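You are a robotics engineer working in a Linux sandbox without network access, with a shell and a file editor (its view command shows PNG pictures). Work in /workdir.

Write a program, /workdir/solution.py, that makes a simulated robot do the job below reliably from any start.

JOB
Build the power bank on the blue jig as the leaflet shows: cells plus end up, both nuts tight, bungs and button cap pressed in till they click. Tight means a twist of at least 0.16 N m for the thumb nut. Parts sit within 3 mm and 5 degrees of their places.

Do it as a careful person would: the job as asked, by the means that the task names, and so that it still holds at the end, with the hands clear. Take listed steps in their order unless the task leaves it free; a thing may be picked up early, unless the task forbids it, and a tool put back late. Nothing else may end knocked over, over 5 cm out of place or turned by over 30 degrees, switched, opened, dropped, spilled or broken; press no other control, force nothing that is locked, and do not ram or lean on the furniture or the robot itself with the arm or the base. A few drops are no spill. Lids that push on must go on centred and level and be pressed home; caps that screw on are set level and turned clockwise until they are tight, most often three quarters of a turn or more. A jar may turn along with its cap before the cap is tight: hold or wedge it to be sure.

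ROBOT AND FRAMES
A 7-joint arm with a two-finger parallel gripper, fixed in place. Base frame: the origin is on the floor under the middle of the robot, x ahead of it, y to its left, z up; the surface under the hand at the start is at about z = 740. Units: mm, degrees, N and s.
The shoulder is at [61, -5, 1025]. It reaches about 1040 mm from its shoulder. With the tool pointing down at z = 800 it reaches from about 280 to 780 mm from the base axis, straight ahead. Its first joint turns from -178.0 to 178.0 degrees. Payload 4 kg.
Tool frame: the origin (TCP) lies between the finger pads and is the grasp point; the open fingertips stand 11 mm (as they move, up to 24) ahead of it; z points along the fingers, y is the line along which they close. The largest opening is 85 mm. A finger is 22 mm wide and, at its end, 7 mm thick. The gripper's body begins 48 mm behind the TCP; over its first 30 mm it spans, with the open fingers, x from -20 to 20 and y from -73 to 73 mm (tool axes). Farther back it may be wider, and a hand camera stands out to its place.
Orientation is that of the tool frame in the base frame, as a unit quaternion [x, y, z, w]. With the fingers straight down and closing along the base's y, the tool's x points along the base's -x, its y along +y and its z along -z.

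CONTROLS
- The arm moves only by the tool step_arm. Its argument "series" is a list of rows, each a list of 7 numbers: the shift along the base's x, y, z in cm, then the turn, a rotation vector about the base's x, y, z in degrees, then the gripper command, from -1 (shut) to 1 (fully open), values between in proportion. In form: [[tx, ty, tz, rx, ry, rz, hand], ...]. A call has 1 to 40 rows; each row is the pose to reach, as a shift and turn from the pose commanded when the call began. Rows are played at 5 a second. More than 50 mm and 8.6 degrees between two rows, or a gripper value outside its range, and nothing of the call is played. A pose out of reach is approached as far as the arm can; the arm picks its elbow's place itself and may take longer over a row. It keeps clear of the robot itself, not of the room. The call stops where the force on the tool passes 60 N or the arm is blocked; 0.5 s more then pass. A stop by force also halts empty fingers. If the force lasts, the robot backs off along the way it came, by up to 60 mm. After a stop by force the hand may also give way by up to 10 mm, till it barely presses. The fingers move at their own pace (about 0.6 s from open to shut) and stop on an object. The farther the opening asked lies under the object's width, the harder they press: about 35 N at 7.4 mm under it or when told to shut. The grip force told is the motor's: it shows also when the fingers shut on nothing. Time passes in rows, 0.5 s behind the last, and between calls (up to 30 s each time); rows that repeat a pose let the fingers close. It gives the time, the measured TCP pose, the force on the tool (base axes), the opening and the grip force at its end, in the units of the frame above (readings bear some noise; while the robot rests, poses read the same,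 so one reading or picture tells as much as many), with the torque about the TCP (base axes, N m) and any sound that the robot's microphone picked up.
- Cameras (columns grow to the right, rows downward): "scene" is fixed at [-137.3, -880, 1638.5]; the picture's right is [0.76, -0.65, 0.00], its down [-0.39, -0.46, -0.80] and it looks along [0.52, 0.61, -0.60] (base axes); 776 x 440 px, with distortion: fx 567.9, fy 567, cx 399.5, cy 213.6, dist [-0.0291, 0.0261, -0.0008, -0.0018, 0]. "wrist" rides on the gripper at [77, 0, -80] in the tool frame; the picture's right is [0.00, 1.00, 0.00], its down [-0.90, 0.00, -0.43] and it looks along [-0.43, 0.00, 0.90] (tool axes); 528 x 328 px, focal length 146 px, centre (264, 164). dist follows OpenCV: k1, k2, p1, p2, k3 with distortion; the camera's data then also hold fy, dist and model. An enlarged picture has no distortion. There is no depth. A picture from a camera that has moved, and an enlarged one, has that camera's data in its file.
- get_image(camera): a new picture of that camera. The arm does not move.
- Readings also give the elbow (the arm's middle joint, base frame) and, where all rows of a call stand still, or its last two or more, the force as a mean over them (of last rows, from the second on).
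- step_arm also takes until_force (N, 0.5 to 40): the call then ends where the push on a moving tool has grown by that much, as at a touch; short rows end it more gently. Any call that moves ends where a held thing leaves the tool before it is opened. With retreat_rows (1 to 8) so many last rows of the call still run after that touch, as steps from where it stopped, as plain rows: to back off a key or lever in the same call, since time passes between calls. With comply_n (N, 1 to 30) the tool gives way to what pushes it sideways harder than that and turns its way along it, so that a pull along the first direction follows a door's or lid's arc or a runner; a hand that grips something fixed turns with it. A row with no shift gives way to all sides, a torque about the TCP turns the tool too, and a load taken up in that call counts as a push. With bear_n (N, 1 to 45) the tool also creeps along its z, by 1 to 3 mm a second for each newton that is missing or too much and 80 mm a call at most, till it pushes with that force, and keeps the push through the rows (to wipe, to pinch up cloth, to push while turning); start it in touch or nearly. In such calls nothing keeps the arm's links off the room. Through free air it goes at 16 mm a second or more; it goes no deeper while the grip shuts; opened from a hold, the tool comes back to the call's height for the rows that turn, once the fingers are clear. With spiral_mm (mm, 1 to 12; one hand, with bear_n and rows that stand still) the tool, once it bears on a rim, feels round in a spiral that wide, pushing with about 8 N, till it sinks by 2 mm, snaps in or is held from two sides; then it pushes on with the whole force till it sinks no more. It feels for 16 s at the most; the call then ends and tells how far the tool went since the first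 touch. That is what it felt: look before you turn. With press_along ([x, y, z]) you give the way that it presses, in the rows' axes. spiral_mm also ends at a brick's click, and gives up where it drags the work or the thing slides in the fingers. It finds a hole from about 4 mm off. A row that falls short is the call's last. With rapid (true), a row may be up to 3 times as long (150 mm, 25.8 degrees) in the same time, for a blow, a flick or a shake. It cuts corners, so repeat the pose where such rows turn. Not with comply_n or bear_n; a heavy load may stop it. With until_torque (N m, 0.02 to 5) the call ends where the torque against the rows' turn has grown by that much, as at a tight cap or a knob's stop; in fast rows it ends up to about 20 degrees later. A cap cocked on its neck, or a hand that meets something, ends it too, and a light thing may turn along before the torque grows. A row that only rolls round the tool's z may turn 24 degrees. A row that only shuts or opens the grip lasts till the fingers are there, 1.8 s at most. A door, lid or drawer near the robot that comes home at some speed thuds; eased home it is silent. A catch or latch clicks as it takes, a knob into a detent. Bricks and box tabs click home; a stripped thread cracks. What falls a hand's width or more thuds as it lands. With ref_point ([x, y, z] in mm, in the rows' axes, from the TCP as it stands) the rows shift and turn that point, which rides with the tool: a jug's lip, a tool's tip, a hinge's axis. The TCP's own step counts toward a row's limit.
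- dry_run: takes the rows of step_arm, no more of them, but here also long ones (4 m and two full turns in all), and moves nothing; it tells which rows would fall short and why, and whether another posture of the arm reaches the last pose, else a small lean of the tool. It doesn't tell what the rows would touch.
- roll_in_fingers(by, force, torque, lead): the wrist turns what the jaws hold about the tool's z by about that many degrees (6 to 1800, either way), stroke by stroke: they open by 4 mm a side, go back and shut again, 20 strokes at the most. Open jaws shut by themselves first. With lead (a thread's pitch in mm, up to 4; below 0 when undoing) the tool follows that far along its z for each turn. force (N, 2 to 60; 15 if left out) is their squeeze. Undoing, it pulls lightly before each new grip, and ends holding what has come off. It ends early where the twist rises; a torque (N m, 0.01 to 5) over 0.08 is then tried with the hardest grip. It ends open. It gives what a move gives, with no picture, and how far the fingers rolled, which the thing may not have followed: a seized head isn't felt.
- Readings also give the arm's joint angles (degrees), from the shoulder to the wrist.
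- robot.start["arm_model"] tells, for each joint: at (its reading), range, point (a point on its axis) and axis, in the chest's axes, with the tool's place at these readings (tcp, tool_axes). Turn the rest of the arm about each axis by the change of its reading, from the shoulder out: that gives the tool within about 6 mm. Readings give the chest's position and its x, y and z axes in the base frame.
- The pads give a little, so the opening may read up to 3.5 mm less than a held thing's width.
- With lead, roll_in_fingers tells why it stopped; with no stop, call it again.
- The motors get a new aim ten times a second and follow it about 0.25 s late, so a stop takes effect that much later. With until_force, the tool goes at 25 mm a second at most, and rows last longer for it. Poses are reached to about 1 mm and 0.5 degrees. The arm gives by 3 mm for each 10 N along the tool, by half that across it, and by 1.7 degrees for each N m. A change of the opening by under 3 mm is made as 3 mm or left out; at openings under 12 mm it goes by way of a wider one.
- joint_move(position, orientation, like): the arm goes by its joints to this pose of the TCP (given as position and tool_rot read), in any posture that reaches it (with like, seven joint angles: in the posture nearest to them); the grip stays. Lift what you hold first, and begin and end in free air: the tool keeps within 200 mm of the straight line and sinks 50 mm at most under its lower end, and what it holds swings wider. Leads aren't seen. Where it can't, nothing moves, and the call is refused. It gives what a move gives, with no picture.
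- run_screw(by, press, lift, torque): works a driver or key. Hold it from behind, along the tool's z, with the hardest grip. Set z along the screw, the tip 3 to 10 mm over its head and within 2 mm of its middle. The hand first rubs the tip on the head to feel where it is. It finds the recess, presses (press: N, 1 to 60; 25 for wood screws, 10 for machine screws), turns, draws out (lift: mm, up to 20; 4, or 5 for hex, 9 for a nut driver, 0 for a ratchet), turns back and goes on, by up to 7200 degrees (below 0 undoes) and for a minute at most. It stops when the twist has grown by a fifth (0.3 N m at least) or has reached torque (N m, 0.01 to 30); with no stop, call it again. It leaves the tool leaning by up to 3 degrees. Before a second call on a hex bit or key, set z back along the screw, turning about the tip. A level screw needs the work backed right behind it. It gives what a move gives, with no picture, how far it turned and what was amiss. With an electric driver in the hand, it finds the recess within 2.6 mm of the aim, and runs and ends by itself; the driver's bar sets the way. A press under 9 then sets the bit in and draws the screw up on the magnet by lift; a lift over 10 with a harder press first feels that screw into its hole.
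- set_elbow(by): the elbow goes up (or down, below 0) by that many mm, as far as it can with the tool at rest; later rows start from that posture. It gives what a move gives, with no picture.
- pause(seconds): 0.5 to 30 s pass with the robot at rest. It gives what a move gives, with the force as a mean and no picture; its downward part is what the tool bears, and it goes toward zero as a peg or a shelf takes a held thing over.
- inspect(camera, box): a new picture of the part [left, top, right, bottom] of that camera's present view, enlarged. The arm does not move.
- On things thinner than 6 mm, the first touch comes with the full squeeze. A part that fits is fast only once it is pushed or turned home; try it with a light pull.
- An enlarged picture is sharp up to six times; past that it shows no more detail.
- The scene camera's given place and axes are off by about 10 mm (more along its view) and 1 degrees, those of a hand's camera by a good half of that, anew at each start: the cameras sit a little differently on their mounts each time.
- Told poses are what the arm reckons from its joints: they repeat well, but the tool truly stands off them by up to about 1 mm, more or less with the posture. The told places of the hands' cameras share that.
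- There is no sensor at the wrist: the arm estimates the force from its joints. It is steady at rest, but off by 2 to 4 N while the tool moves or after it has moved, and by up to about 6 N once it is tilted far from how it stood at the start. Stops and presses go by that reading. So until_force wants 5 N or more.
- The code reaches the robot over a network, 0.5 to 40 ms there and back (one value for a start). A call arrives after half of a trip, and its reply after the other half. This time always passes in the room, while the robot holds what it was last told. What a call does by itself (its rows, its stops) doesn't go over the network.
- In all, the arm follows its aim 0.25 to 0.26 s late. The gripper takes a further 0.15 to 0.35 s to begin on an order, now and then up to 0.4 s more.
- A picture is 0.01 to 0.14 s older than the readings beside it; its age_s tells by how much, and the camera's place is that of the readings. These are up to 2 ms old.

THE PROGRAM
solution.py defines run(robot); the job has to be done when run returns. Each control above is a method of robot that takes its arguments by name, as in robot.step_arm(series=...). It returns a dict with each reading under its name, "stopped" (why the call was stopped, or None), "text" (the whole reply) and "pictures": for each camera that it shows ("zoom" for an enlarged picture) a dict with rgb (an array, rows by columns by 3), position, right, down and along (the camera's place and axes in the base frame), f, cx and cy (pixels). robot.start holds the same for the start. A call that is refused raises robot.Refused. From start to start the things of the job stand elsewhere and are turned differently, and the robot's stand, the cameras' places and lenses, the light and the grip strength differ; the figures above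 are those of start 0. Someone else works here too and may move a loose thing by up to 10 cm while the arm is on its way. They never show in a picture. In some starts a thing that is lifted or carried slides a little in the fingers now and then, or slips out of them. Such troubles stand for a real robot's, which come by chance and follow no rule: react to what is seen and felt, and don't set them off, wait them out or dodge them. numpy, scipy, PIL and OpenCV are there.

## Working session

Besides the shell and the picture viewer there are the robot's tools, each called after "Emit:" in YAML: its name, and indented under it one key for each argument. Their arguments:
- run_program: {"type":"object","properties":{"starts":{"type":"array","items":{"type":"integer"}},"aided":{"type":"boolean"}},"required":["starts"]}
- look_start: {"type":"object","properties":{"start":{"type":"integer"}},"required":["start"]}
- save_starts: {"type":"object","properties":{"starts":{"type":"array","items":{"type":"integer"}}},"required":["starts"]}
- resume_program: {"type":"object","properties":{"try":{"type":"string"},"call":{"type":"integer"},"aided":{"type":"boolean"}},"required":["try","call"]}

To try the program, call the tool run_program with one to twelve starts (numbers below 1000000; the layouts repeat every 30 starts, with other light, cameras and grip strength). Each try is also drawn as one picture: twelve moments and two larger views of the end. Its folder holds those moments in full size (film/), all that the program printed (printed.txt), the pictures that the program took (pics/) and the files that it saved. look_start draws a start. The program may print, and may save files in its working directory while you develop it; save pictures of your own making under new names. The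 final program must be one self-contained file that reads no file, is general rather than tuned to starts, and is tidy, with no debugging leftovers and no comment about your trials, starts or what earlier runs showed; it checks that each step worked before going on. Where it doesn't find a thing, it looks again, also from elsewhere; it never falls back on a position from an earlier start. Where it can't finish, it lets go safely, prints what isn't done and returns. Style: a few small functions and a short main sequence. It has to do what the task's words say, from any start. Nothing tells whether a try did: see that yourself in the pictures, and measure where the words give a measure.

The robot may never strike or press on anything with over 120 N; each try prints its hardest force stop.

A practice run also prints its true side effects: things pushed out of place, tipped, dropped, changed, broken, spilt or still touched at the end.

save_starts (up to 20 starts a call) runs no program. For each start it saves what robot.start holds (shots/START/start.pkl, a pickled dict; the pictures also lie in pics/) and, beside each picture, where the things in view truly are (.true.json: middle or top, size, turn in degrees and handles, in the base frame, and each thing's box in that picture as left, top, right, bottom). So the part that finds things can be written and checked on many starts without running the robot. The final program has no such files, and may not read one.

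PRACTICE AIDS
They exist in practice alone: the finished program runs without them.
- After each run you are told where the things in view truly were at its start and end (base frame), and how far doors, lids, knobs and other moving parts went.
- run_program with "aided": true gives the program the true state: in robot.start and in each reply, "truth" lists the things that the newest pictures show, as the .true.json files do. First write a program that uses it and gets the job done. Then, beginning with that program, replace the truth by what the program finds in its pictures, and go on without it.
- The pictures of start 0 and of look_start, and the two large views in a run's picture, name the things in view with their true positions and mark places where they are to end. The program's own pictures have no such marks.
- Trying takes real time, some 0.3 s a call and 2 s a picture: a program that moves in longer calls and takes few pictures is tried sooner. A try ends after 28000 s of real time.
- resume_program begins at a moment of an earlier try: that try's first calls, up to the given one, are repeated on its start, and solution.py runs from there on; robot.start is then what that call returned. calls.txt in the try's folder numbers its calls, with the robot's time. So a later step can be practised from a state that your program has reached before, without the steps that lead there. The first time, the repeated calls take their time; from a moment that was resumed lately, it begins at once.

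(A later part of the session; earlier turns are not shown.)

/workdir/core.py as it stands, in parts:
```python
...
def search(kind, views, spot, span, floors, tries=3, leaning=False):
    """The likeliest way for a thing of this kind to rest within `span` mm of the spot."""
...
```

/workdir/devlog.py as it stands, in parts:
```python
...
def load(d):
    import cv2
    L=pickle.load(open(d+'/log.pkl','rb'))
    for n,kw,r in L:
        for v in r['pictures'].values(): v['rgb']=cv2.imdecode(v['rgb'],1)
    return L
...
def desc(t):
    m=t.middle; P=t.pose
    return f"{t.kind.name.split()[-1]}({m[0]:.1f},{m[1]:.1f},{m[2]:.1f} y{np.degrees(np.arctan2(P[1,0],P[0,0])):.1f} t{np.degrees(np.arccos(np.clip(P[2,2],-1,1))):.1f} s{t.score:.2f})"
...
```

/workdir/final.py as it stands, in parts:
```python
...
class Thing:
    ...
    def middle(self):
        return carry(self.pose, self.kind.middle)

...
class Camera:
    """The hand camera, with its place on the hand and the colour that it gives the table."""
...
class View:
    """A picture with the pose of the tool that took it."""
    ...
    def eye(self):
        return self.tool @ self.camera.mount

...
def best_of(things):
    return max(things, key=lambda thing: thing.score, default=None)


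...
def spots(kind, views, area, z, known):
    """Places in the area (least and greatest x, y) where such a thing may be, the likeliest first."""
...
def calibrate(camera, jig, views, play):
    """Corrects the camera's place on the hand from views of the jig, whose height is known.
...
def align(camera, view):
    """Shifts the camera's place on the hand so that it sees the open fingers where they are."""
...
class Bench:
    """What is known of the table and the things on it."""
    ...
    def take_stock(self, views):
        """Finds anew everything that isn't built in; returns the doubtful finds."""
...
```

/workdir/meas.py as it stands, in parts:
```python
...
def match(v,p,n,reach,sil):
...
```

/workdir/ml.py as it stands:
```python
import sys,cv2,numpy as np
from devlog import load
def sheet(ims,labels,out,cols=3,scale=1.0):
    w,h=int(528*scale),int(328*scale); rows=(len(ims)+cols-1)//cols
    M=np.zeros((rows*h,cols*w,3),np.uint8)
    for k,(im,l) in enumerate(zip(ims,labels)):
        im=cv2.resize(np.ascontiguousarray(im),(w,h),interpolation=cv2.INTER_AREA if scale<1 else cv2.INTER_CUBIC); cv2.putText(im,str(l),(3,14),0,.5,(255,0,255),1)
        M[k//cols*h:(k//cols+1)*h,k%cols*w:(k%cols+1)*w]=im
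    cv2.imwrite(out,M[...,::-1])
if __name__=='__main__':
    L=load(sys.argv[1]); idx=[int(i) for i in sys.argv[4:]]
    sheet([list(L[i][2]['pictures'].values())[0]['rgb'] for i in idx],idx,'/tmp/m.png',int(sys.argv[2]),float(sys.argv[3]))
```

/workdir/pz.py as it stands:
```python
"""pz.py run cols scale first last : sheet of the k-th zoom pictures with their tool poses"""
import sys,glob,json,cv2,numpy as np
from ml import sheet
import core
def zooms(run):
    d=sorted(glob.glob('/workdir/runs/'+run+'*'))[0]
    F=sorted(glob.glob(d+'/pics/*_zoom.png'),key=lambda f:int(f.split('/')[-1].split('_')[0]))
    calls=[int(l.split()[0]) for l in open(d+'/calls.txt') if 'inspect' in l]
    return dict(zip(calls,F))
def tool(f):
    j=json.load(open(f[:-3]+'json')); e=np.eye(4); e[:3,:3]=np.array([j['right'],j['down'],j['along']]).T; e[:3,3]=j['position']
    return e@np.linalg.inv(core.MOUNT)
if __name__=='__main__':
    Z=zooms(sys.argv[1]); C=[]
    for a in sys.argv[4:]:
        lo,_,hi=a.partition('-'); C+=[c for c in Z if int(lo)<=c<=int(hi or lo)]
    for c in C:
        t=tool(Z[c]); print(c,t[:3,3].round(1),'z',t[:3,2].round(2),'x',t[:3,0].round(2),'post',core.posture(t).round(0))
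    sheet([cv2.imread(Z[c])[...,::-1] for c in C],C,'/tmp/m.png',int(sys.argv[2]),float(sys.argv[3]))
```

View /tmp/m.png

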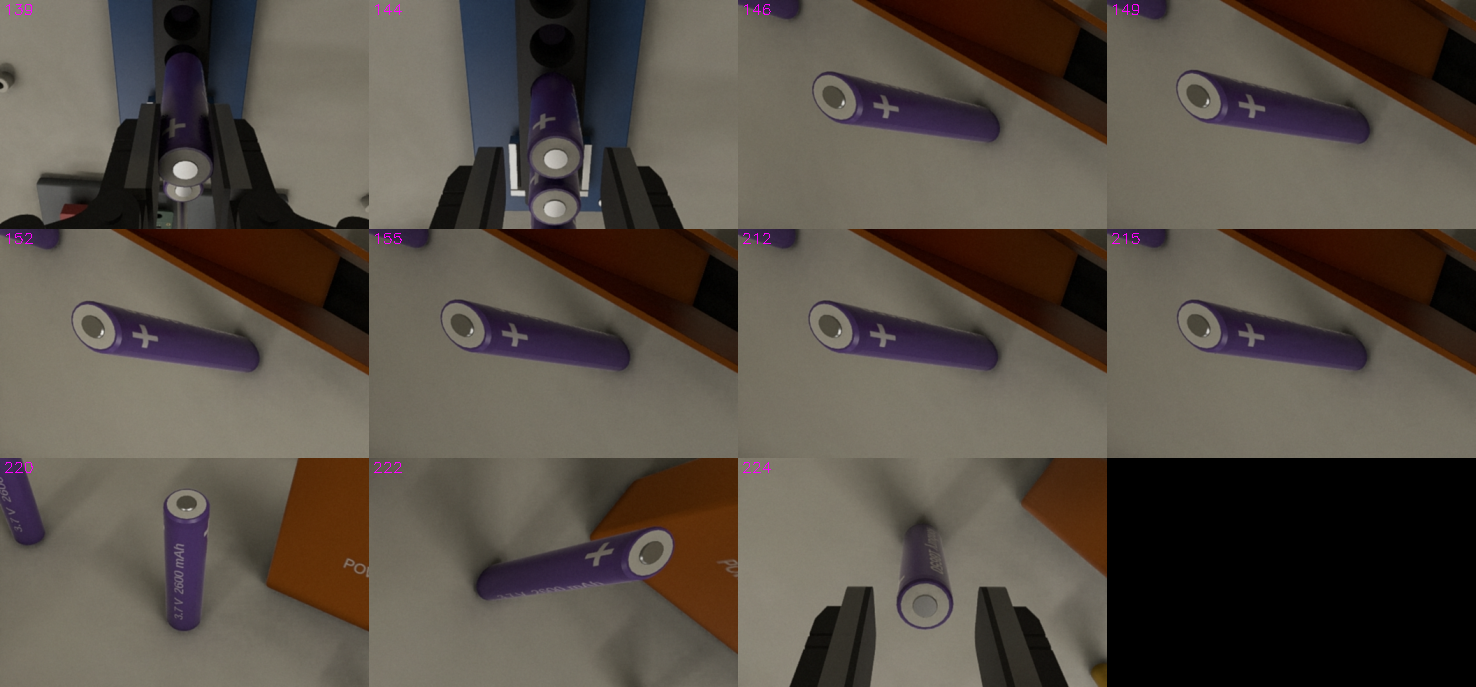

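```bash
cd /workdir; rm -f /tmp/m.png; python pz.py 033_start20 4 0.75 9-22 59-78
```

```text
9 [ 478.1   -1.1 1039.8] z [ 0. -0. -1.] x [1. 0. 0.] post [-0. 16. -0. 89.  0. 75.  0.]
11 [623.  -31.6 897.5] z [-0.05  0.17 -0.98] x [-0.28  0.94  0.18] post [ -8.  45.  -0.  68. -10.  72. 118.]
14 [600.6 159.1 896.6] z [-0.01 -0.18 -0.98] x [-0.05 -0.98  0.18] post [  22.   45.    0.   68.   10.   72. -118.]
17 [ 522.2 -191.7  922.1] z [ 0.17  0.02 -0.98] x [0.98 0.11 0.17] post [-26.  27.  -0.  96.  -7.  48.  37.]
19 [471.2  46.9 941.3] z [ 0.26  0.03 -0.97] x [0.96 0.11 0.26] post [  6.  12.   0. 117.  -0.  36.   0.]
21 [465.5 291.3 921. ] z [ 0.17  0.01 -0.98] x [0.98 0.11 0.17] post [ 39.  27.   0.  96.   8.  48. -37.]
22 [465.5 291.3 921. ] z [ 0.17  0.01 -0.98] x [0.98 0.11 0.17] post [ 39.  27.   0.  96.   8.  48. -37.]
59 [418.4 -34.1 895.5] z [ 0.15  0.09 -0.98] x [0.84 0.51 0.18] post [-11.  14.  -0. 123. -12.  36.  51.]
61 [316.4 154.  932.9] z [ 0.08  0.05 -1.  ] x [0.85 0.51 0.09] post [ 31.   4.   0. 126.  -0.  45.   0.]
63 [197.6 331.7 894.9] z [ 0.15  0.09 -0.99] x [0.84 0.51 0.17] post [ 73.  15.   0. 123.  11.  35. -51.]
70 [384.2 216.5 806.7] z [ 0.  0. -1.] x [-0.36  0.93  0.  ] post [ 34.  32.   0. 116.  -0.  32.  77.]
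76 [595.   72.3 860.7] z [ 0. -0. -1.] x [-0.  1. -0.] post [ 8. 41.  0. 82.  0. 57. 82.]
78 [595.3  72.2 805.4] z [ 0. -0. -1.] x [-0.  1. -0.] post [ 8. 46.  0. 85.  0. 50. 82.]
```

View /tmp/m.png

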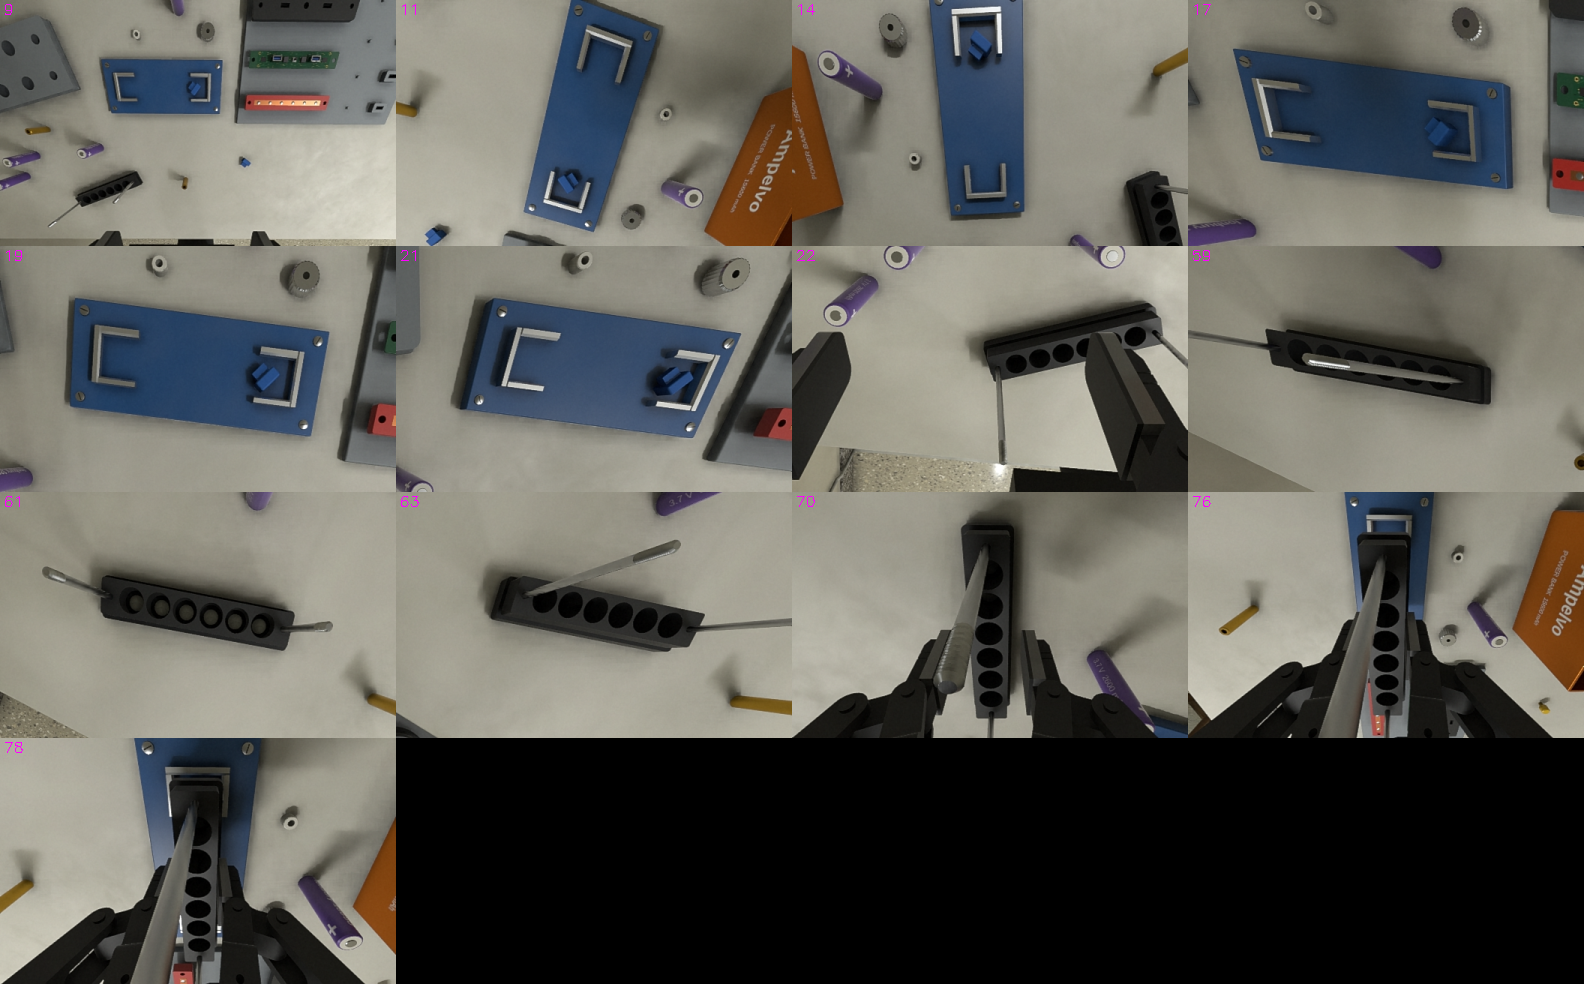

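```bash
cd /workdir; grep -h "grip 32" runs/03[0-2]*/trace.txt | awk '{print $4}' | sort -n | uniq -c | tr '\n' ';'; echo; grep -n -B8 -A14 "not gripped" runs/032_start193/trace.txt | cut -c1-200; grep -n -B8 "not gripped" runs/032_start188/trace.txt | cut -c1-200;  cat off.py; cat src/05_dbg.py
```

```text
      1 21.1;      1 21.6;      1 22.1;      1 22.2;      1 22.4;      1 22.6;      1 22.7;      1 22.8;      1 22.9;      1 23.2;      2 23.3;      1 23.5;      1 23.8;      2 24.2;      2 24.4;      1 24.6;      2 24.7;      2 24.8;      2 24.9;      1 25.2;      2 26.0;      2 26.1;      4 26.2;      2 26.3;      1 26.8;      1 26.9;      1 27.0;      1 27.1;      1 27.6;      1 27.8;      1 27.9;      1 28.0;      1 28.1;      1 28.3;      1 28.5;      1 28.6;      2 28.8;      1 29.0;      1 29.3;      1 29.5;      1 29.8;      1 29.9;      2 30.0;      1 30.3;      1 31.2;      1 31.3;      1 32.1;      1 32.4;      1 32.7;      1 32.9;      1 33.0;      1 33.2;      1 33.7;      1 34.0;      1 34.2;      2 34.3;      1 35.0;      1 35.2;      1 35.4;      2 35.8;      1 36.5;      1 36.8;      2 36.9;      2 37.1;      1 38.1;      1 40.1;      2 43.1;      1 43.3;      1 43.6;      1 43.8;
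197-[350] checkpoint 350
198-[350] ===== sleeve 0
199-[356] measure sleeve(787.4,510.1,785.8 y28.9 t0.9 s0.63) sleeve(787.4,510.4,785.8 y28.9 t1.3 s0.61)
200-[356] vote 0.56
201-[356] plan 9.88 32 [11, 11] drop 0 tool z [0.5, 0.42, -0.76] [0.63, -0.13, -0.77] held [-66.49, -0.0, 90.43]
202-[359] hover sleeve(786.9,509.2,785.8 y28.8 t0.9 s0.43) [-0.54, -0.9, -0.03]
203-[361] lower [0] end [0.56, -0.29, -0.87] False [-2.2, 0.5, 0.6] [-0.09, -0.07, 0.08] 43.8
204-[362] grip 22.8 0.0 [-3.0, -2.4, 0.1]
205:[365] TROUBLE the sleeve was not gripped
206-[372] measure sleeve(788.4,508.5,785.9 y28.9 t0.6 s0.64) sleeve(788.5,508.3,785.9 y28.9 t0.9 s0.62)
207-[372] vote 0.54
208-[372] plan 8.21 32 [11, 11] drop 0 tool z [0.57, 0.3, -0.77] [0.0, -0.64, -0.77] held [43.94, -0.0, 91.64]
209-[375] astray [24.5, 67.9, -39.7, 47.4, 63.2, 40.2, 140.9] [37.22, 62.43, 0.0, 48.69, 11.76, 29.82, 163.76] [0.47, -0.39, -0.05]
210-[379] hover sleeve(788.2,507.8,785.8 y28.6 t0.6 s0.57) [-0.12, -0.64, -0.06]
211-[381] lower [0] end [-0.08, -0.03, -0.19] False [-2.5, 1.8, 0.0] [-0.15, -0.53, -0.12] 42.7
212-[382] grip 31.8 38.1 [-3.1, 1.4, 0.9]
213-[386] held 0.65 shift [-0.27, 0.04, 0.56] turn [-0.07, 0.01, 0.06] 31.8
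214-[386] held 0.65 shift [-0.23, 0.03, 0.72] turn [-0.07, 0.07, 0.06] 31.8
215-[388] held 0.32 shift [-0.07, -0.09, 0.03] turn [0.03, 0.13, -0.04] 31.8
216-[388] held 0.61 shift [4.79, 0.08, 4.24] turn [-0.06, 2.47, 0.07] 31.8
217-[388] guide rod(545.5,224.5,862.2 y-0.0 t0.0 s0.66) [-0.63, -0.14, 0.0]
218-[390] lower [110, -3] end [0.13, -0.55, -0.68] True [-2.0, 0.5, -1.8] [-0.34, -0.56, -0.04] 31.8
219-[393] confirm sleeve(545.8,154.9,807.0 y89.9 t0.1 s0.71) [-0.42, -0.69, -0.73]
331-[625] confirm nut(545.7,274.1,867.0 y90.2 t0.0 s0.63) [-0.9, -0.18, 0.7]
332-[625] checkpoint 625
333-[625] ===== button cap 0
334-[632] measure cap(834.6,-71.1,747.7 y22.8 t0.1 s0.53) cap(834.6,-71.2,747.7 y24.0 t0.4 s0.53)
335-[632] plan 1.95 14 [11, 11] drop 0 tool z [0.4, 0.31, -0.87] [-0.42, 0.27, -0.87] held [8.2, -0.0, 27.79]
336-[635] hover cap(834.3,-71.4,747.6 y23.5 t0.1 s0.59) [-0.22, -0.27, -0.07]
337-[637] lower [0] end [0.19, -0.58, -0.05] False [-0.9, 0.8, -0.6] [0.06, -0.02, -0.11] 25.6
338-[638] grip 15.6 29.6 [-0.9, 0.8, -0.6]
339:[641] TROUBLE the button cap was not gripped
"""Offline helpers: rebuild views from a logged run."""
import glob,types,numpy as np,cv2
from devlog import load
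from ml import sheet
import core as C
def replay(d):
    L=load(d); robot=types.SimpleNamespace(start=L[0][2]); arm=C.Arm(robot); cam=C.Camera(arm); out={}
    for i,(n,kw,r) in enumerate(L):
        if 'position' in r: arm.note(r)
        if 'zoom' in r['pictures'] and kw.get('camera')=='wrist': out[i]=C.View(cam,r['pictures']['zoom']); out[i].i=i; out[i].raw=r['pictures']['zoom']['rgb']
    return cam,out
def survey(s):
    cam,v=replay(glob.glob(f'/workdir/runs/01[12]_start{s}')[0]); v=list(v.values()); return cam,v[:15],v[15:]
X,Y=np.mgrid[1000:150:-1,780:-700:-1]
def ortho(views,z=745):
    P=np.dstack([X,Y,np.full(X.shape,z)]); best=np.full(X.shape,9.); out=np.zeros(X.shape+(3,),np.uint8)
    for v in views:
        p=v.project(P).astype(np.float32); d=(abs(p-(264,164))/(264,164)).max(2); m=(d<best)&(d<1); best[m]=d[m]
        out[m]=cv2.remap(v.raw,p[...,0],p[...,1],cv2.INTER_LINEAR)[m]
    return out
def draw(v,things,crop=None):
    im=v.raw.copy()
    for t in things:
        if (C.carry(C.inv(v.eye),t.middle)[2]<20): continue
        P,n,rim=v.outline(t.kind,t.pose,90); P=C.carry(t.pose,P)
        for p in v.project(P[v.shows(P)]): cv2.circle(im,tuple((p*16).astype(int)),6,(255,0,255),-1,cv2.LINE_AA,4)
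    if crop:
        c=v.project(things[0].middle); im=cv2.getRectSubPix(im,(crop,crop*328//528),tuple(map(float,c)))
    return im
def desc(t): 
    m=t.middle; return f"{t.kind.name[-6:]}({m[0]:.1f},{m[1]:.1f},{m[2]:.1f}) yaw{C.heading(t.pose[:3,0]):.1f} tilt{C.angle(t.pose[:3,2],C.UP):.0f} s{t.score:.2f}"
def calibrated(s):
    cam,vs,cs=survey(s)
    cam.white=np.median(np.vstack([v.rgb[::8,::8].reshape(-1,3) for v in vs]),0).astype(np.float32)
    p=next(C.spots(C.JIG,vs,np.array([(400,-300),(700,400)]),750,[])); jig=C.search(C.JIG,[v for v in vs if v.shows(p[None],-30)[0]],p,40,[740])
    near=[v for v in vs if v.shows(jig.middle[None],-30)[0]]
    jig=C.calibrate(cam,jig,cs+near)
    return cam,vs,cs,jig
def bench_of(s):
    cam,vs,cs,jig=calibrated(s); b=C.Bench(cam.arm); b.camera=cam; jig.pose[2,3]=740; b.jig=jig; b.things=[jig]; b.area=jig.middle[:2]+C.TABLE
    return b,vs
KINDS={k.name:k for k in vars(C).values() if isinstance(k,C.Kind)}
def known(s):
    import pickle
    b,vs=bench_of(s); b.things=[C.Thing(KINDS[n],p,sc) for n,p,sc in pickle.load(open(f'/tmp/things{s}.pkl','rb'))]; b.jig=b.things[0]; return b,vs
def bench_at(run,n=None):
    """The bench as at a checkpoint, and all views of the run by call number."""
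    import pickle
    d=sorted(glob.glob('/workdir/runs/'+run+'*'))[0]; cam,V=replay(d); D=pickle.load(open(d+'/checkpoints.pkl','rb')); S=D[n or min(D)]
    b=C.Bench(cam.arm); b.camera=cam; b.things=[C.Thing(KINDS[k],p,s,z) for k,p,s,z in S['things']]; b.jig=b.things[0]; b.jig.seated=True
    b.table,b.area,cam.mount,cam.white=S['table'],S['area'],S['mount'],S['white']
    return b,V
from devlog import say, show, desc, checkpoint  # DBG
```

```bash
cd /workdir; rm -f /tmp/m.png; python - <<'E'
import pz,cv2,numpy as np
for run in ('033_start23','033_start28'):
    Z=pz.zooms(run); L=[]
    for c,f in Z.items():
        h=cv2.cvtColor(cv2.imread(f),cv2.COLOR_BGR2HSV); m=((h[...,0]<17)&(h[...,0]>6)&(h[...,1]>130)).mean()
        if m>0.06 and c>300: L.append(c)
    print(run,L)
E
python pz.py 033_start28 4 0.7 55-110
```

```text
033_start23 [349, 351, 353, 356, 365, 367, 369, 372, 381, 383, 385, 388, 397, 399, 401, 404, 413, 415, 417, 420, 429, 431, 433, 436, 445, 447, 449, 455, 470, 472, 484, 486, 488, 497, 622]
033_start28 [381, 383, 385, 388, 397, 399, 407, 409, 411, 413, 421, 423, 425, 427, 435, 437, 439, 442, 450, 452, 457, 518, 576]
56 [468.7 570.2 885.1] z [ 0.21  0.15 -0.97] x [0.77 0.58 0.26] post [ 57.  51.   0.  58.   6.  57. -23.]
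59 [684.5 408.3 807.9] z [-0.02  0.7  -0.71] x [ 0.03 -0.71 -0.7 ] post [ 17.  67.   0.  53. -52.  59. -76.]
67 [546.3 110.8 860.7] z [ 0.   -0.71 -0.7 ] x [-0.    0.7  -0.71] post [34. 54.  0. 74. 36. 83. 41.]
69 [546.4 112.2 805.9] z [ 0.01 -0.75 -0.67] x [-0.    0.67 -0.75] post [35. 61.  0. 73. 38. 81. 37.]
74 [547.  106.7 820.5] z [ 0.   -0.76 -0.65] x [ 0.    0.65 -0.76] post [35. 60.  0. 73. 39. 83. 37.]
77 [ 474.6 -159.9  899. ] z [ 0.17  0.02 -0.99] x [0.98 0.11 0.17] post [-25.  23.  -0. 109.  -8.  40.  37.]
79 [432.8  43.1 919.2] z [ 0.26  0.03 -0.97] x [0.96 0.11 0.26] post [  7.  10.   0. 125.   0.  30.  -0.]
81 [429.1 251.5 898.7] z [ 0.17  0.02 -0.98] x [0.98 0.11 0.17] post [ 38.  23.   0. 109.   8.  40. -37.]
83 [ 474.8 -167.3  905.9] z [ 0.17  0.02 -0.98] x [0.98 0.11 0.17] post [-26.  23.  -0. 108.  -8.  42.  38.]
85 [430.7  42.8 927. ] z [ 0.26  0.03 -0.97] x [0.96 0.1  0.26] post [  7.   9.   0. 124.   1.  32.  -1.]
87 [426.9 256.8 906.2] z [ 0.17  0.02 -0.98] x [0.98 0.11 0.18] post [ 39.  22.   0. 108.   8.  42. -38.]
90 [547.   51.5 826. ] z [ 0.   -0.06 -1.  ] x [ 0.    1.   -0.06] post [ 8. 39.  0. 95.  4. 47. 79.]
96 [546.4  56.1 863.5] z [ 0. -0. -1.] x [-0.  1. -0.] post [ 7. 35.  0. 93.  0. 52. 83.]
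98 [546.8  56.2 808.4] z [ 0. -0. -1.] x [-0.  1. -0.] post [ 7. 40.  0. 96.  0. 44. 83.]
103 [546.8  56.1 821.8] z [ 0.   -0.02 -1.  ] x [-0.    1.   -0.02] post [ 7. 39.  0. 95.  2. 46. 82.]
105 [ 475.2 -160.5  898.3] z [ 0.17  0.02 -0.99] x [0.98 0.11 0.17] post [-25.  23.  -0. 109.  -8.  40.  37.]
107 [432.4  43.4 919.4] z [ 0.26  0.03 -0.97] x [0.96 0.11 0.26] post [  7.  10.   0. 125.  -0.  30.  -0.]
109 [429.3 251.  898.6] z [ 0.18  0.02 -0.98] x [0.98 0.11 0.18] post [ 38.  23.   0. 109.   9.  40. -38.]
```

View /tmp/m.png

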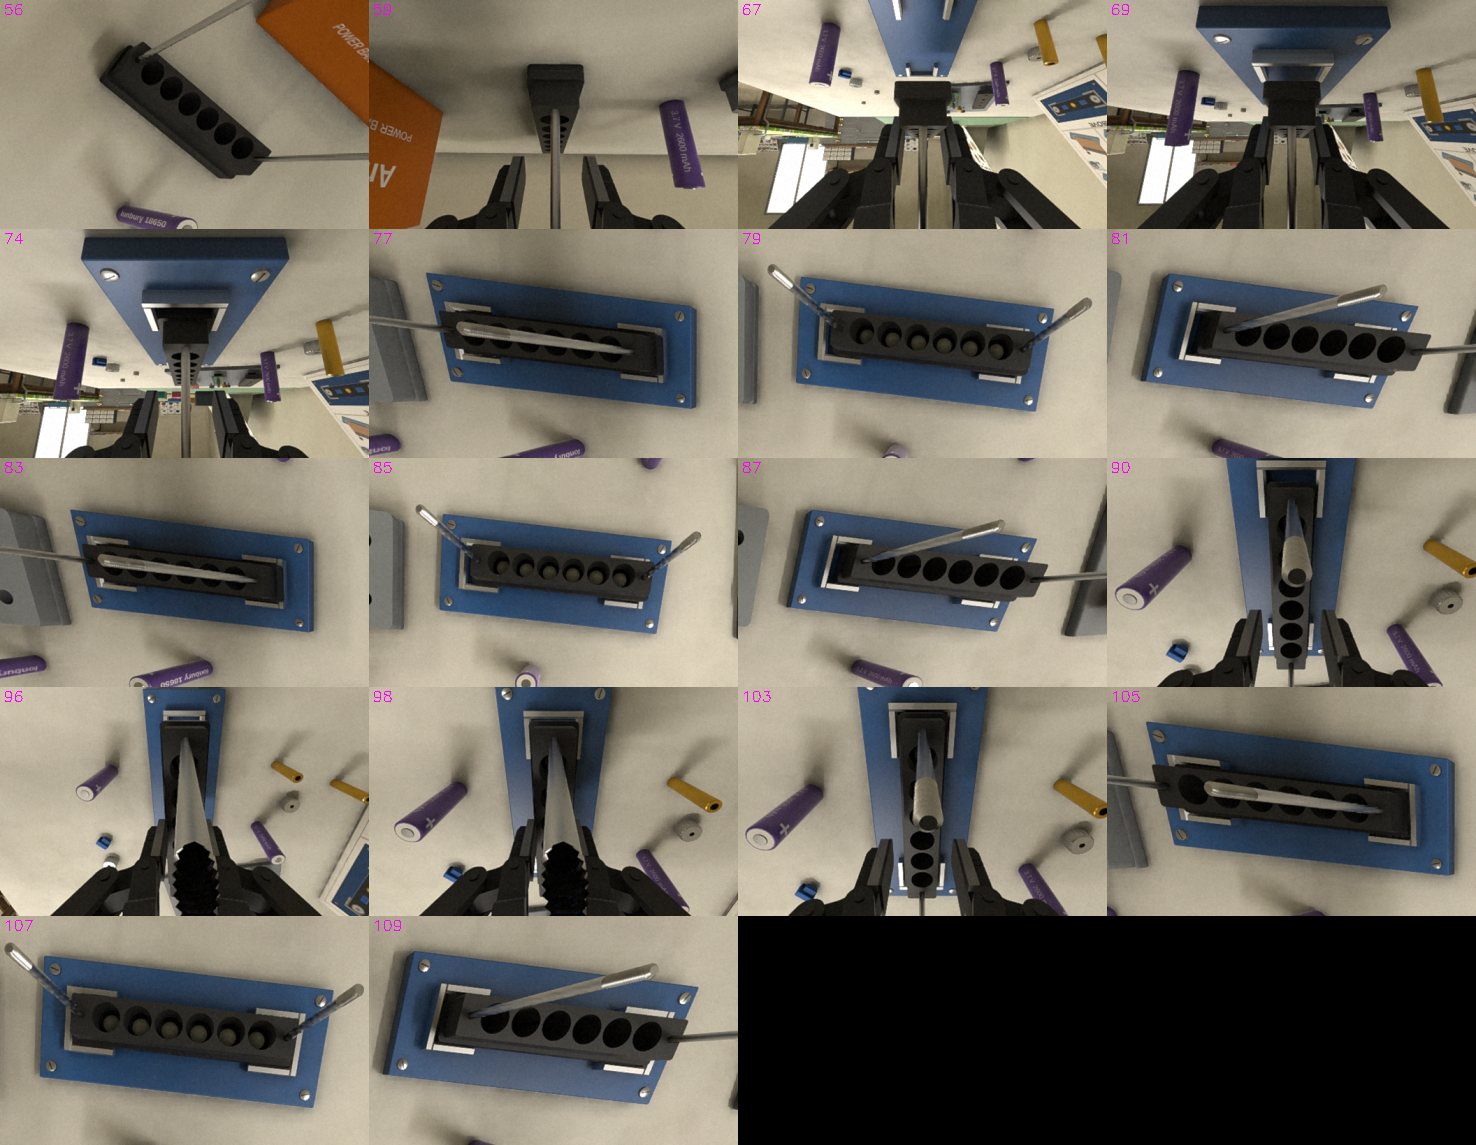

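```bash
cd /workdir; rm -f /tmp/m.png; python pz.py 033_start23 4 0.7 349-356 365-372 388 404 420 436 445-472; python - <<'E'
from devlog import load
import numpy as np
L=load('runs/032_start193')
for i in range(357,366):
    n,kw,r=L[i]; print(i,n,r.get('position'),r.get('opening'),r.get('grip_force'),r.get('stopped'),r.get('wrist_force'), (kw.get('series') or [[]])[-1])
E
```

```text
349 [739.5 193.6 918.5] z [ 0.22  0.14 -0.97] x [0.81 0.53 0.26] post [14. 51.  0. 53. -5. 62. 21.]
351 [593.9 353.  924.5] z [ 0.35  0.23 -0.91] x [0.76 0.5  0.42] post [33. 35.  0. 86. -0. 34.  0.]
353 [504.2 550.3 918.1] z [ 0.22  0.14 -0.97] x [0.81 0.53 0.26] post [ 53.  51.   0.  53.   6.  63. -22.]
356 [706.3 429.4 875.4] z [ 0.23  0.18 -0.96] x [ 0.63 -0.77  0.  ] post [ 33.  63.   0.  36.  -2.  65. -83.]
365 [739.7 193.6 919.1] z [ 0.21  0.15 -0.97] x [0.81 0.53 0.26] post [14. 51.  0. 53. -6. 63. 22.]
367 [593.2 353.5 924.7] z [ 0.35  0.23 -0.91] x [0.76 0.5  0.42] post [34. 35.  0. 87.  0. 33. -0.]
369 [504.1 550.2 918.3] z [ 0.22  0.14 -0.97] x [0.81 0.53 0.26] post [ 53.  51.   0.  53.   6.  62. -22.]
372 [708.  426.4 877.8] z [ 0.23  0.18 -0.96] x [-0.63  0.78 -0.  ] post [33. 63.  0. 35. -2. 65. 97.]
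388 [704.3 429.6 877.7] z [ 0.43 -0.09 -0.9 ] x [-0.51  0.8  -0.32] post [42. 63.  0. 37. 23. 65. 77.]
404 [702.5 431.8 878.1] z [ 0.43 -0.09 -0.9 ] x [ 0.51 -0.79  0.33] post [  42.   63.    0.   37.   23.   65. -103.]
420 [678.6 461.8 875.1] z [ 0.23  0.18 -0.96] x [-0.63  0.78 -0.  ] post [37. 62.  0. 38. -1. 63. 93.]
436 [722.6 408.  874.9] z [ 0.23  0.19 -0.96] x [ 0.63 -0.78 -0.  ] post [ 31.  63.   0.  34.  -3.  65. -81.]
445 [737.8 192.8 918.2] z [ 0.22  0.14 -0.97] x [0.81 0.53 0.26] post [14. 50.  0. 54. -6. 62. 22.]
447 [592.7 352.7 924.9] z [ 0.36  0.23 -0.9 ] x [0.76 0.5  0.43] post [34. 35.  0. 87.  0. 33. -0.]
449 [503.1 549.7 918.1] z [ 0.22  0.14 -0.97] x [0.81 0.53 0.26] post [ 53.  51.   0.  53.   6.  62. -22.]
455 [740.4 354.6 890.5] z [ 0.55  0.45 -0.71] x [0.55 0.45 0.71] post [ 23.  48.   0.  82. -58.  13.  69.]
470 [ 307.9 -447.6  913.2] z [ 0.65 -0.27 -0.71] x [ 0.65 -0.28  0.71] post [-83.  28.  -0. 120. -82.  38. 131.]
472 [ 306.9 -446.9  865.4] z [ 0.67 -0.27 -0.69] x [ 0.64 -0.27  0.72] post [-84.  35.  -0. 122.  86. -39. -33.]
357 step_arm [783.4, 502.1, 918.0] 43.8 0.0 None [-3.9, -0.4, -0.2] [23.32401818900728, -10.215193129264055, 3.2004366465975522, 13.644488481253584, -3.2694656161778286, -6.887882171533456, 0.0117647058823529]
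358 step_arm [783.7, 501.8, 881.3] 43.8 0.1 None [-1.5, 2.6, -0.9] [0.0, 0.0, -3.705826814187026, 0.0, 0.0, 0.0, 0.0117647058823529]
359 inspect None None None None None []
360 step_arm [783.3, 501.2, 873.8] 43.8 0.1 None [-1.9, 1.2, -1.0] [-0.05519821688786806, -0.0821929801802412, -0.7879856616477696, -0.009393731808376792, 0.037348714478956394, -0.06789284185098801, 0.0117647058823529]
361 step_arm [783.7, 500.9, 851.0] 43.8 0.1 None [-2.2, 0.5, 0.6] [-0.004044173122008487, -0.00036795888995015956, -2.198144281341763, -0.0077156620235746525, 0.03754794887506885, -0.014081017007865479, 0.0117647058823529]
362 step_arm [783.4, 500.8, 851.5] 22.8 0.0 None [-3.0, -2.4, 0.1] [0.0, 0.0, 0.0, 0.0, 0.0, 0.0, -0.45882352941176474]
363 step_arm [783.2, 501.0, 851.4] 42.7 0.0 None [-3.3, -2.1, 0.0] [0.0, 0.0, 0.0, 0.0, 0.0, 0.0, 0.0117647058823529]
364 step_arm [783.2, 501.0, 851.4] 42.7 0.0 None [-3.3, -2.1, -0.1] [-0.014352150344643632, 0.015867845066986776, 0.03116634939717642, -0.017842468429510455, 0.08682963177358644, -0.03256235183067925, 0.0117647058823529]
365 step_arm [783.0, 501.1, 882.1] 42.7 0.1 None [-1.1, -0.6, 0.0] [0.0, 0.0, 3.0, 0.0, 0.0, 0.0, 0.0117647058823529]
```

View /tmp/m.png

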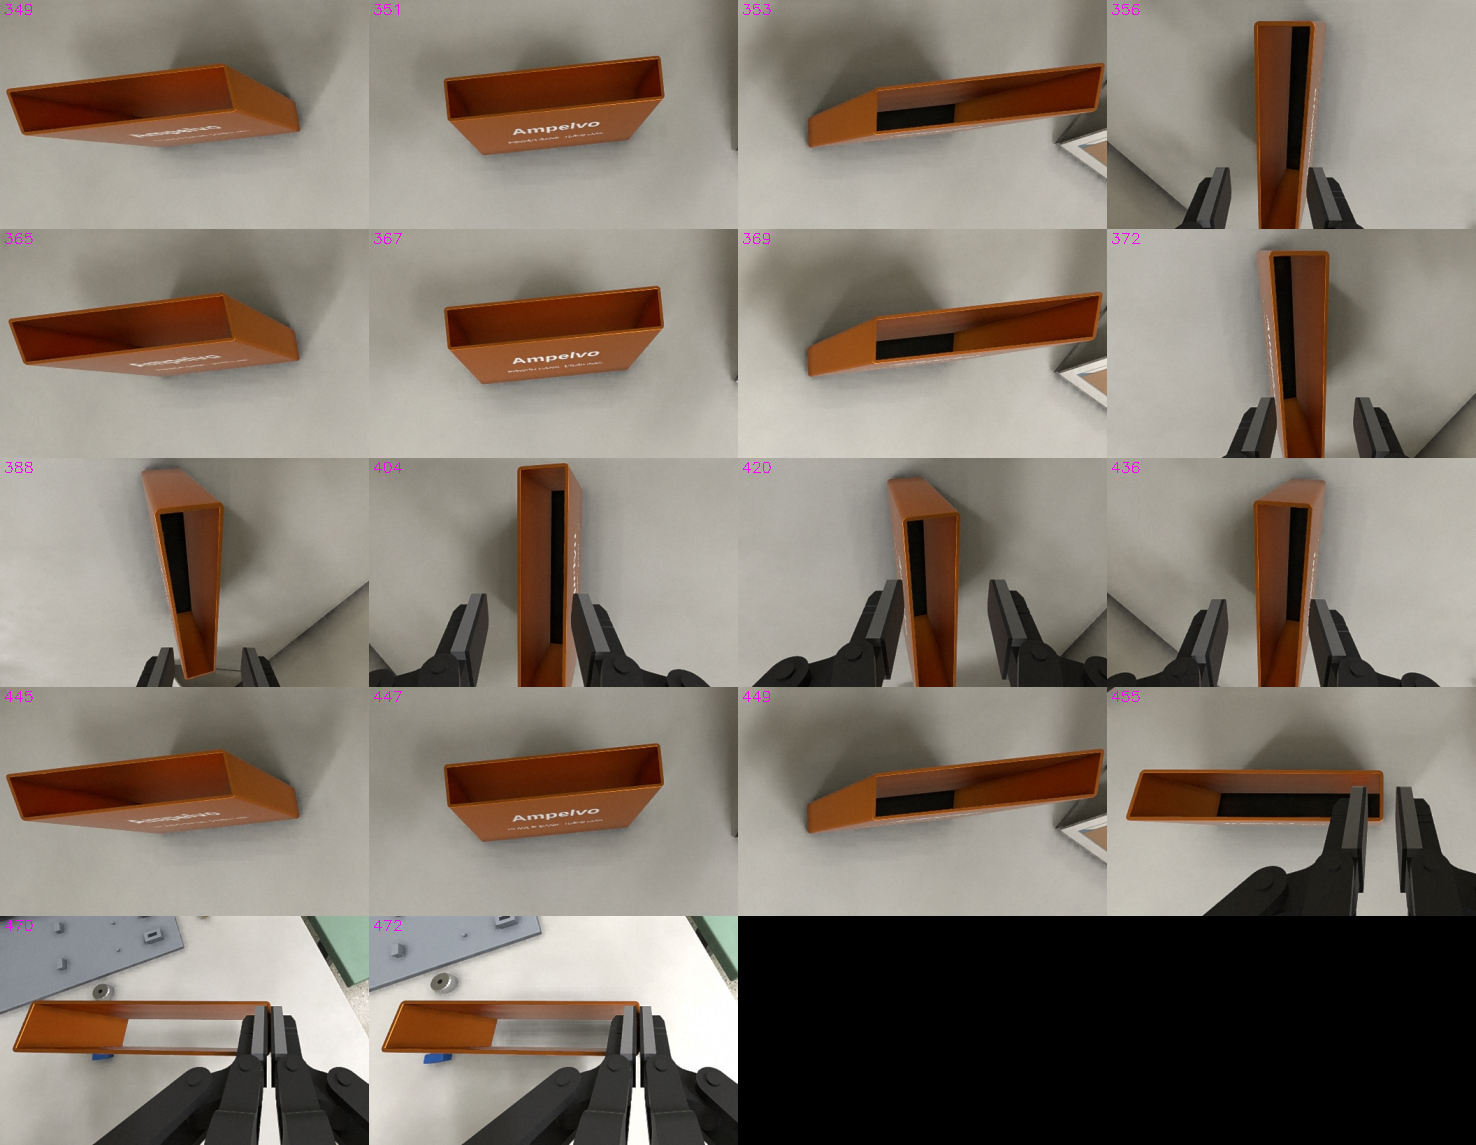

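```bash
cd /workdir; cat > t_sl.py <<'E'
import glob,re,numpy as np,pickle
from multiprocessing import Pool
from devlog import load
from scipy.spatial.transform import Rotation as R
import core as C
def one(d):
    try: T=open(d+'/trace.txt').read().splitlines(); L=load(d)
    except Exception: return []
    out=[];meas=None;plan=None
    for k,l in enumerate(T):
        if ' measure ' in l or ' hover ' in l: meas=l
        if ' plan ' in l: plan=l
        m=re.match(r'\[(\d+)\] grip (\S+) (\S+)',l)
        if m and meas and 'sleeve' in meas and plan.split()[3]=='32':
            z=float(re.search(r'sleeve\([^,]*,[^,]*,(\S+)',meas).group(1))
            if z<780 or z>790: continue
            r=L[int(m.group(1))][2]; M=R.from_quat(r['tool_rot']).as_matrix(); p=np.array(r['position'])
            low=[min((p+M@[x,y,23.7])[2] for x in (-9,9)) for y in (-16,16)]
            nxt=' '.join(x for x in T[k+1:k+9] if 'TROUBLE' in x)[-45:]
            out.append(f"{d[-12:]} roll {np.degrees(np.arcsin(M[2,1])):4.0f} slant {np.degrees(np.arcsin(M[2,0])):4.0f} overlap {z+45.5-max(low):4.1f} {z+45.5-min(low):4.1f} open {m.group(2)} {nxt}")
    return out
if __name__=='__main__':
    with Pool(8) as P: rows=sum(P.map(one,sorted(glob.glob('runs/02[6-9]*')+glob.glob('runs/03[0-2]*'))),[])
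    rows=[r for r in rows if abs(float(r.split()[2]))>4 or float(r.split()[6])<18]
    print('\n'.join(sorted(rows,key=lambda r:float(r.split()[6]))))
E
python t_sl.py; nproc; cat src/60_plan.py | sed -n 1,10p; grep -n "DBG" src/50_bench.py | head -30
```

```text
032_start195 roll  -10 slant  -29 overlap -0.0  5.5 open 32.4 topped in row 4: the held thing left the tool
030_start129 roll  -10 slant   29 overlap  0.4  6.1 open 32.5 topped in row 3: the held thing left the tool
032_start193 roll  -10 slant   39 overlap  0.6  6.1 open 22.8 [365] TROUBLE the sleeve was not gripped
027_start105 roll    1 slant  -40 overlap  2.5  2.9 open 32.0 ROUBLE injected: the held thing left the tool
027_start107 roll    1 slant  -30 overlap  2.8  3.2 open 32.0 
032_start196 roll   -0 slant  -40 overlap  2.8  3.0 open 32.0 topped in row 4: the held thing left the tool
031_start153 roll   -1 slant   40 overlap  2.9  3.4 open 32.0 ROUBLE injected: the held thing left the tool
/028_start93 roll   -1 slant   40 overlap  3.0  3.3 open 32.0 
/028_start93 roll    1 slant   20 overlap  3.0  3.3 open 32.0 
/028_start77 roll   -1 slant   40 overlap  3.1  3.6 open 32.0 
032_start195 roll   -9 slant   30 overlap  3.3  8.5 open 32.8 
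027_start108 roll   -0 slant   10 overlap  4.0  4.2 open 32.0 
032_start196 roll    1 slant   50 overlap  4.0  4.5 open 32.0 
032_start197 roll    1 slant  -30 overlap  4.1  4.7 open 31.9 
031_start155 roll    1 slant  -50 overlap  4.2  4.6 open 32.0 [581] TROUBLE it is not in its place
032_start194 roll    1 slant   10 overlap  4.9  5.3 open 32.0 
030_start128 roll   -1 slant   45 overlap  6.1  6.7 open 31.9 
031_start151 roll    0 slant   30 overlap  8.3  8.5 open 31.9 ROUBLE injected: the held thing left the tool
032_start190 roll   -1 slant   40 overlap 11.0 11.4 open 32.0 
030_start133 roll   -0 slant   40 overlap 14.1 14.4 open 31.9 ROUBLE injected: the held thing left the tool
032_start193 roll   -1 slant  -40 overlap 16.2 16.5 open 31.8 
/028_start73 roll    0 slant   40 overlap 16.7 16.9 open 32.1 
/026_start65 roll   -0 slant   40 overlap 17.3 17.4 open 32.0 
/026_start68 roll   -0 slant   45 overlap 17.5 17.6 open 31.9 
032_start188 roll    0 slant   45 overlap 17.5 17.6 open 32.0 
032_start199 roll    0 slant   45 overlap 17.5 17.6 open 32.0 
027_start103 roll    0 slant   40 overlap 17.6 17.6 open 32.0 ROUBLE injected: the held thing left the tool
/028_start79 roll   -0 slant   45 overlap 17.6 17.6 open 31.9 
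030_start139 roll    0 slant   45 overlap 17.7 17.8 open 32.0 
030_start130 roll    0 slant   40 overlap 17.8 17.9 open 32.1 
2
# ---------------------------------------------------------------- choosing a grip

WALL, ENTRY = 2.0, 20.0  # a lying sleeve is taken by its end wall, with a finger reaching into it
END, SWIVEL = 66, 75     # a flat part is turned over by its end, which swivels in the fingers
PIVOT = frame((END, 0, 0), (0, -SWIVEL, 0)) @ frame((-END, 0, 0))


@dataclass
class Plan:
    cost: float
93:                say("jig", desc(self.jig), fingers.score, shift_between(close.tool, fingers.pose), (self.camera.mount - MOUNT)[:3, 3], turn_between(MOUNT, self.camera.mount))  # DBG
160:        say("stock", *[desc(thing) for thing in self.things])  # DBG
173:        self.last = view  # DBG
194:                        say("around", on_things, desc(other))  # DBG
```

```bash
cd /workdir; cat > off2.py <<'E'
"""Rebuilds the bench from the pictures of a run of the plain program."""
import json,types,cv2,numpy as np,pz,core as C
cv2.setNumThreads(1)
def views(run):
    arm=types.SimpleNamespace(opening=85.,asked=85.,pose=np.eye(4)); cam=C.Camera(arm); V={}
    for c,f in pz.zooms(run).items():
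        if c>130: break
        j=json.load(open(f[:-3]+'json')); j['rgb']=cv2.imread(f)[...,::-1].copy(); arm.pose=pz.tool(f); V[c]=C.View(cam,j); V[c].raw=j['rgb']
    return cam,V
def bench(run):
    cam,V=views(run); v=list(V.values()); b=C.Bench(cam.arm); b.camera=cam
    cam.white=np.median(v[0].rgb[:200].reshape(-1,3),axis=0); area=np.array([550,0])+np.array([(-250,-400),(200,400)])
    jig=C.best_of(C.search(C.JIG,[v[0]],at,50,[740]) for at in C.islice(C.spots(C.JIG,[v[0]],area,752,[]),4)); jig.pose[2,3]=740
    jig=C.calibrate(cam,jig,v[1:6]+v[:1],8); C.align(cam,v[6]); b.jig=C.calibrate(cam,jig,v[1:6]+v[:1],.01)
    b.things=[b.jig]; b.jig.seated=True; b.area=b.jig.middle[:2]+C.TABLE
    return b,v
E
python - <<'E'
import off2,off,core as C,time
b,v=off2.bench('033_start20'); print(off.desc(b.jig)); t=time.time()
d=b.take_stock(v[7:22]); print([off.desc(x) for x in b.things],[off.desc(x) for x in d if x.kind is C.BUNG],time.time()-t)
E
```

```text
jig(595.2,53.6,746.0) yaw90.0 tilt0 s0.72
[0] stock jig(595.2,53.6,746.0 y90.0 t0.0 s0.72) leaflet(873.8,16.9,767.0 y85.1 t0.7 s0.44) tray(641.0,-235.3,744.0 y-90.3 t0.0 s0.48) rack(618.3,318.8,752.5 y103.6 t0.0 s0.47) sleeve(783.4,64.3,784.9 y91.3 t0.1 s0.62) bar(572.3,-171.0,760.8 y90.1 t179.8 s0.70) board(637.3,-171.1,757.4 y90.1 t0.0 s0.62) cradle(390.8,199.1,752.1 y111.3 t0.1 s0.71) lid(702.4,-171.1,759.9 y90.0 t0.1 s0.59) cell(468.7,345.4,772.3 y10.5 t0.2 s0.68) cell(486.1,202.9,771.9 y8.9 t0.2 s0.63) cell(625.5,479.9,772.1 y0.1 t0.3 s0.62) cell(636.9,350.5,780.0 y5.2 t0.2 s0.61) cell(706.7,23.3,772.1 y-0.6 t0.4 s0.61) cell(421.5,386.0,772.0 y-1.0 t0.1 s0.59) pillar(522.2,300.7,763.2 y-6.3 t0.2 s0.75) pillar(413.5,19.3,763.2 y5.7 t0.1 s0.75) bung(454.5,-113.3,746.1 y55.1 t90.0 s0.70) bung(615.1,-5.8,760.0 y89.8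 t180.0 s0.22) cap(872.1,-186.1,747.8 y-5.9 t0.1 s0.61) nut(819.5,-370.2,746.2 y1.9 t0.1 s0.67) nut(675.7,-24.4,746.8 y-0.9 t0.2 s0.64) spacer(672.0,93.7,744.3 y-0.6 t0.0 s0.65) spacer(544.4,-429.4,743.6 y-1.5 t0.0 s0.61)
['jig(595.2,53.6,746.0) yaw90.0 tilt0 s0.72', 'eaflet(873.8,16.9,767.0) yaw85.1 tilt1 s0.44', 'tray(641.0,-235.3,744.0) yaw-90.3 tilt0 s0.48', 'rack(618.3,318.8,752.5) yaw103.6 tilt0 s0.47', 'sleeve(783.4,64.3,784.9) yaw91.3 tilt0 s0.62', 'ct bar(572.3,-171.0,760.8) yaw90.1 tilt180 s0.70', 'board(637.3,-171.1,757.4) yaw90.1 tilt0 s0.62', 'cradle(390.8,199.1,752.1) yaw111.3 tilt0 s0.71', 'lid(702.4,-171.1,759.9) yaw90.0 tilt0 s0.59', 'cell(468.7,345.4,772.3) yaw10.5 tilt0 s0.68', 'cell(486.1,202.9,771.9) yaw8.9 tilt0 s0.63', 'cell(625.5,479.9,772.1) yaw0.1 tilt0 s0.62', 'cell(636.9,350.5,780.0) yaw5.2 tilt0 s0.61', 'cell(706.7,23.3,772.1) yaw-0.6 tilt0 s0.61', 'cell(421.5,386.0,772.0) yaw-1.0 tilt0 s0.59', 'pillar(522.2,300.7,763.2) yaw-6.3 tilt0 s0.75', 'pillar(413.5,19.3,763.2) yaw5.7 tilt0 s0.75', 'bung(454.5,-113.3,746.1) yaw55.1 tilt90 s0.70', 'bung(615.1,-5.8,760.0) yaw89.8 tilt180 s0.22', 'on cap(872.1,-186.1,747.8) yaw-5.9 tilt0 s0.61', 'mb nut(819.5,-370.2,746.2) yaw1.9 tilt0 s0.67', 'mb nut(675.7,-24.4,746.8) yaw-0.9 tilt0 s0.64', 'spacer(672.0,93.7,744.3) yaw-0.6 tilt0 s0.65', 'spacer(544.4,-429.4,743.6) yaw-1.5 tilt0 s0.61'] ['bung(563.1,106.3,759.9) yaw0.5 tilt180 s0.19', 'bung(585.1,96.6,760.0) yaw87.4 tilt180 s0.10', 'bung(605.2,83.8,760.0) yaw83.9 tilt180 s0.08'] 83.40438747406006
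```

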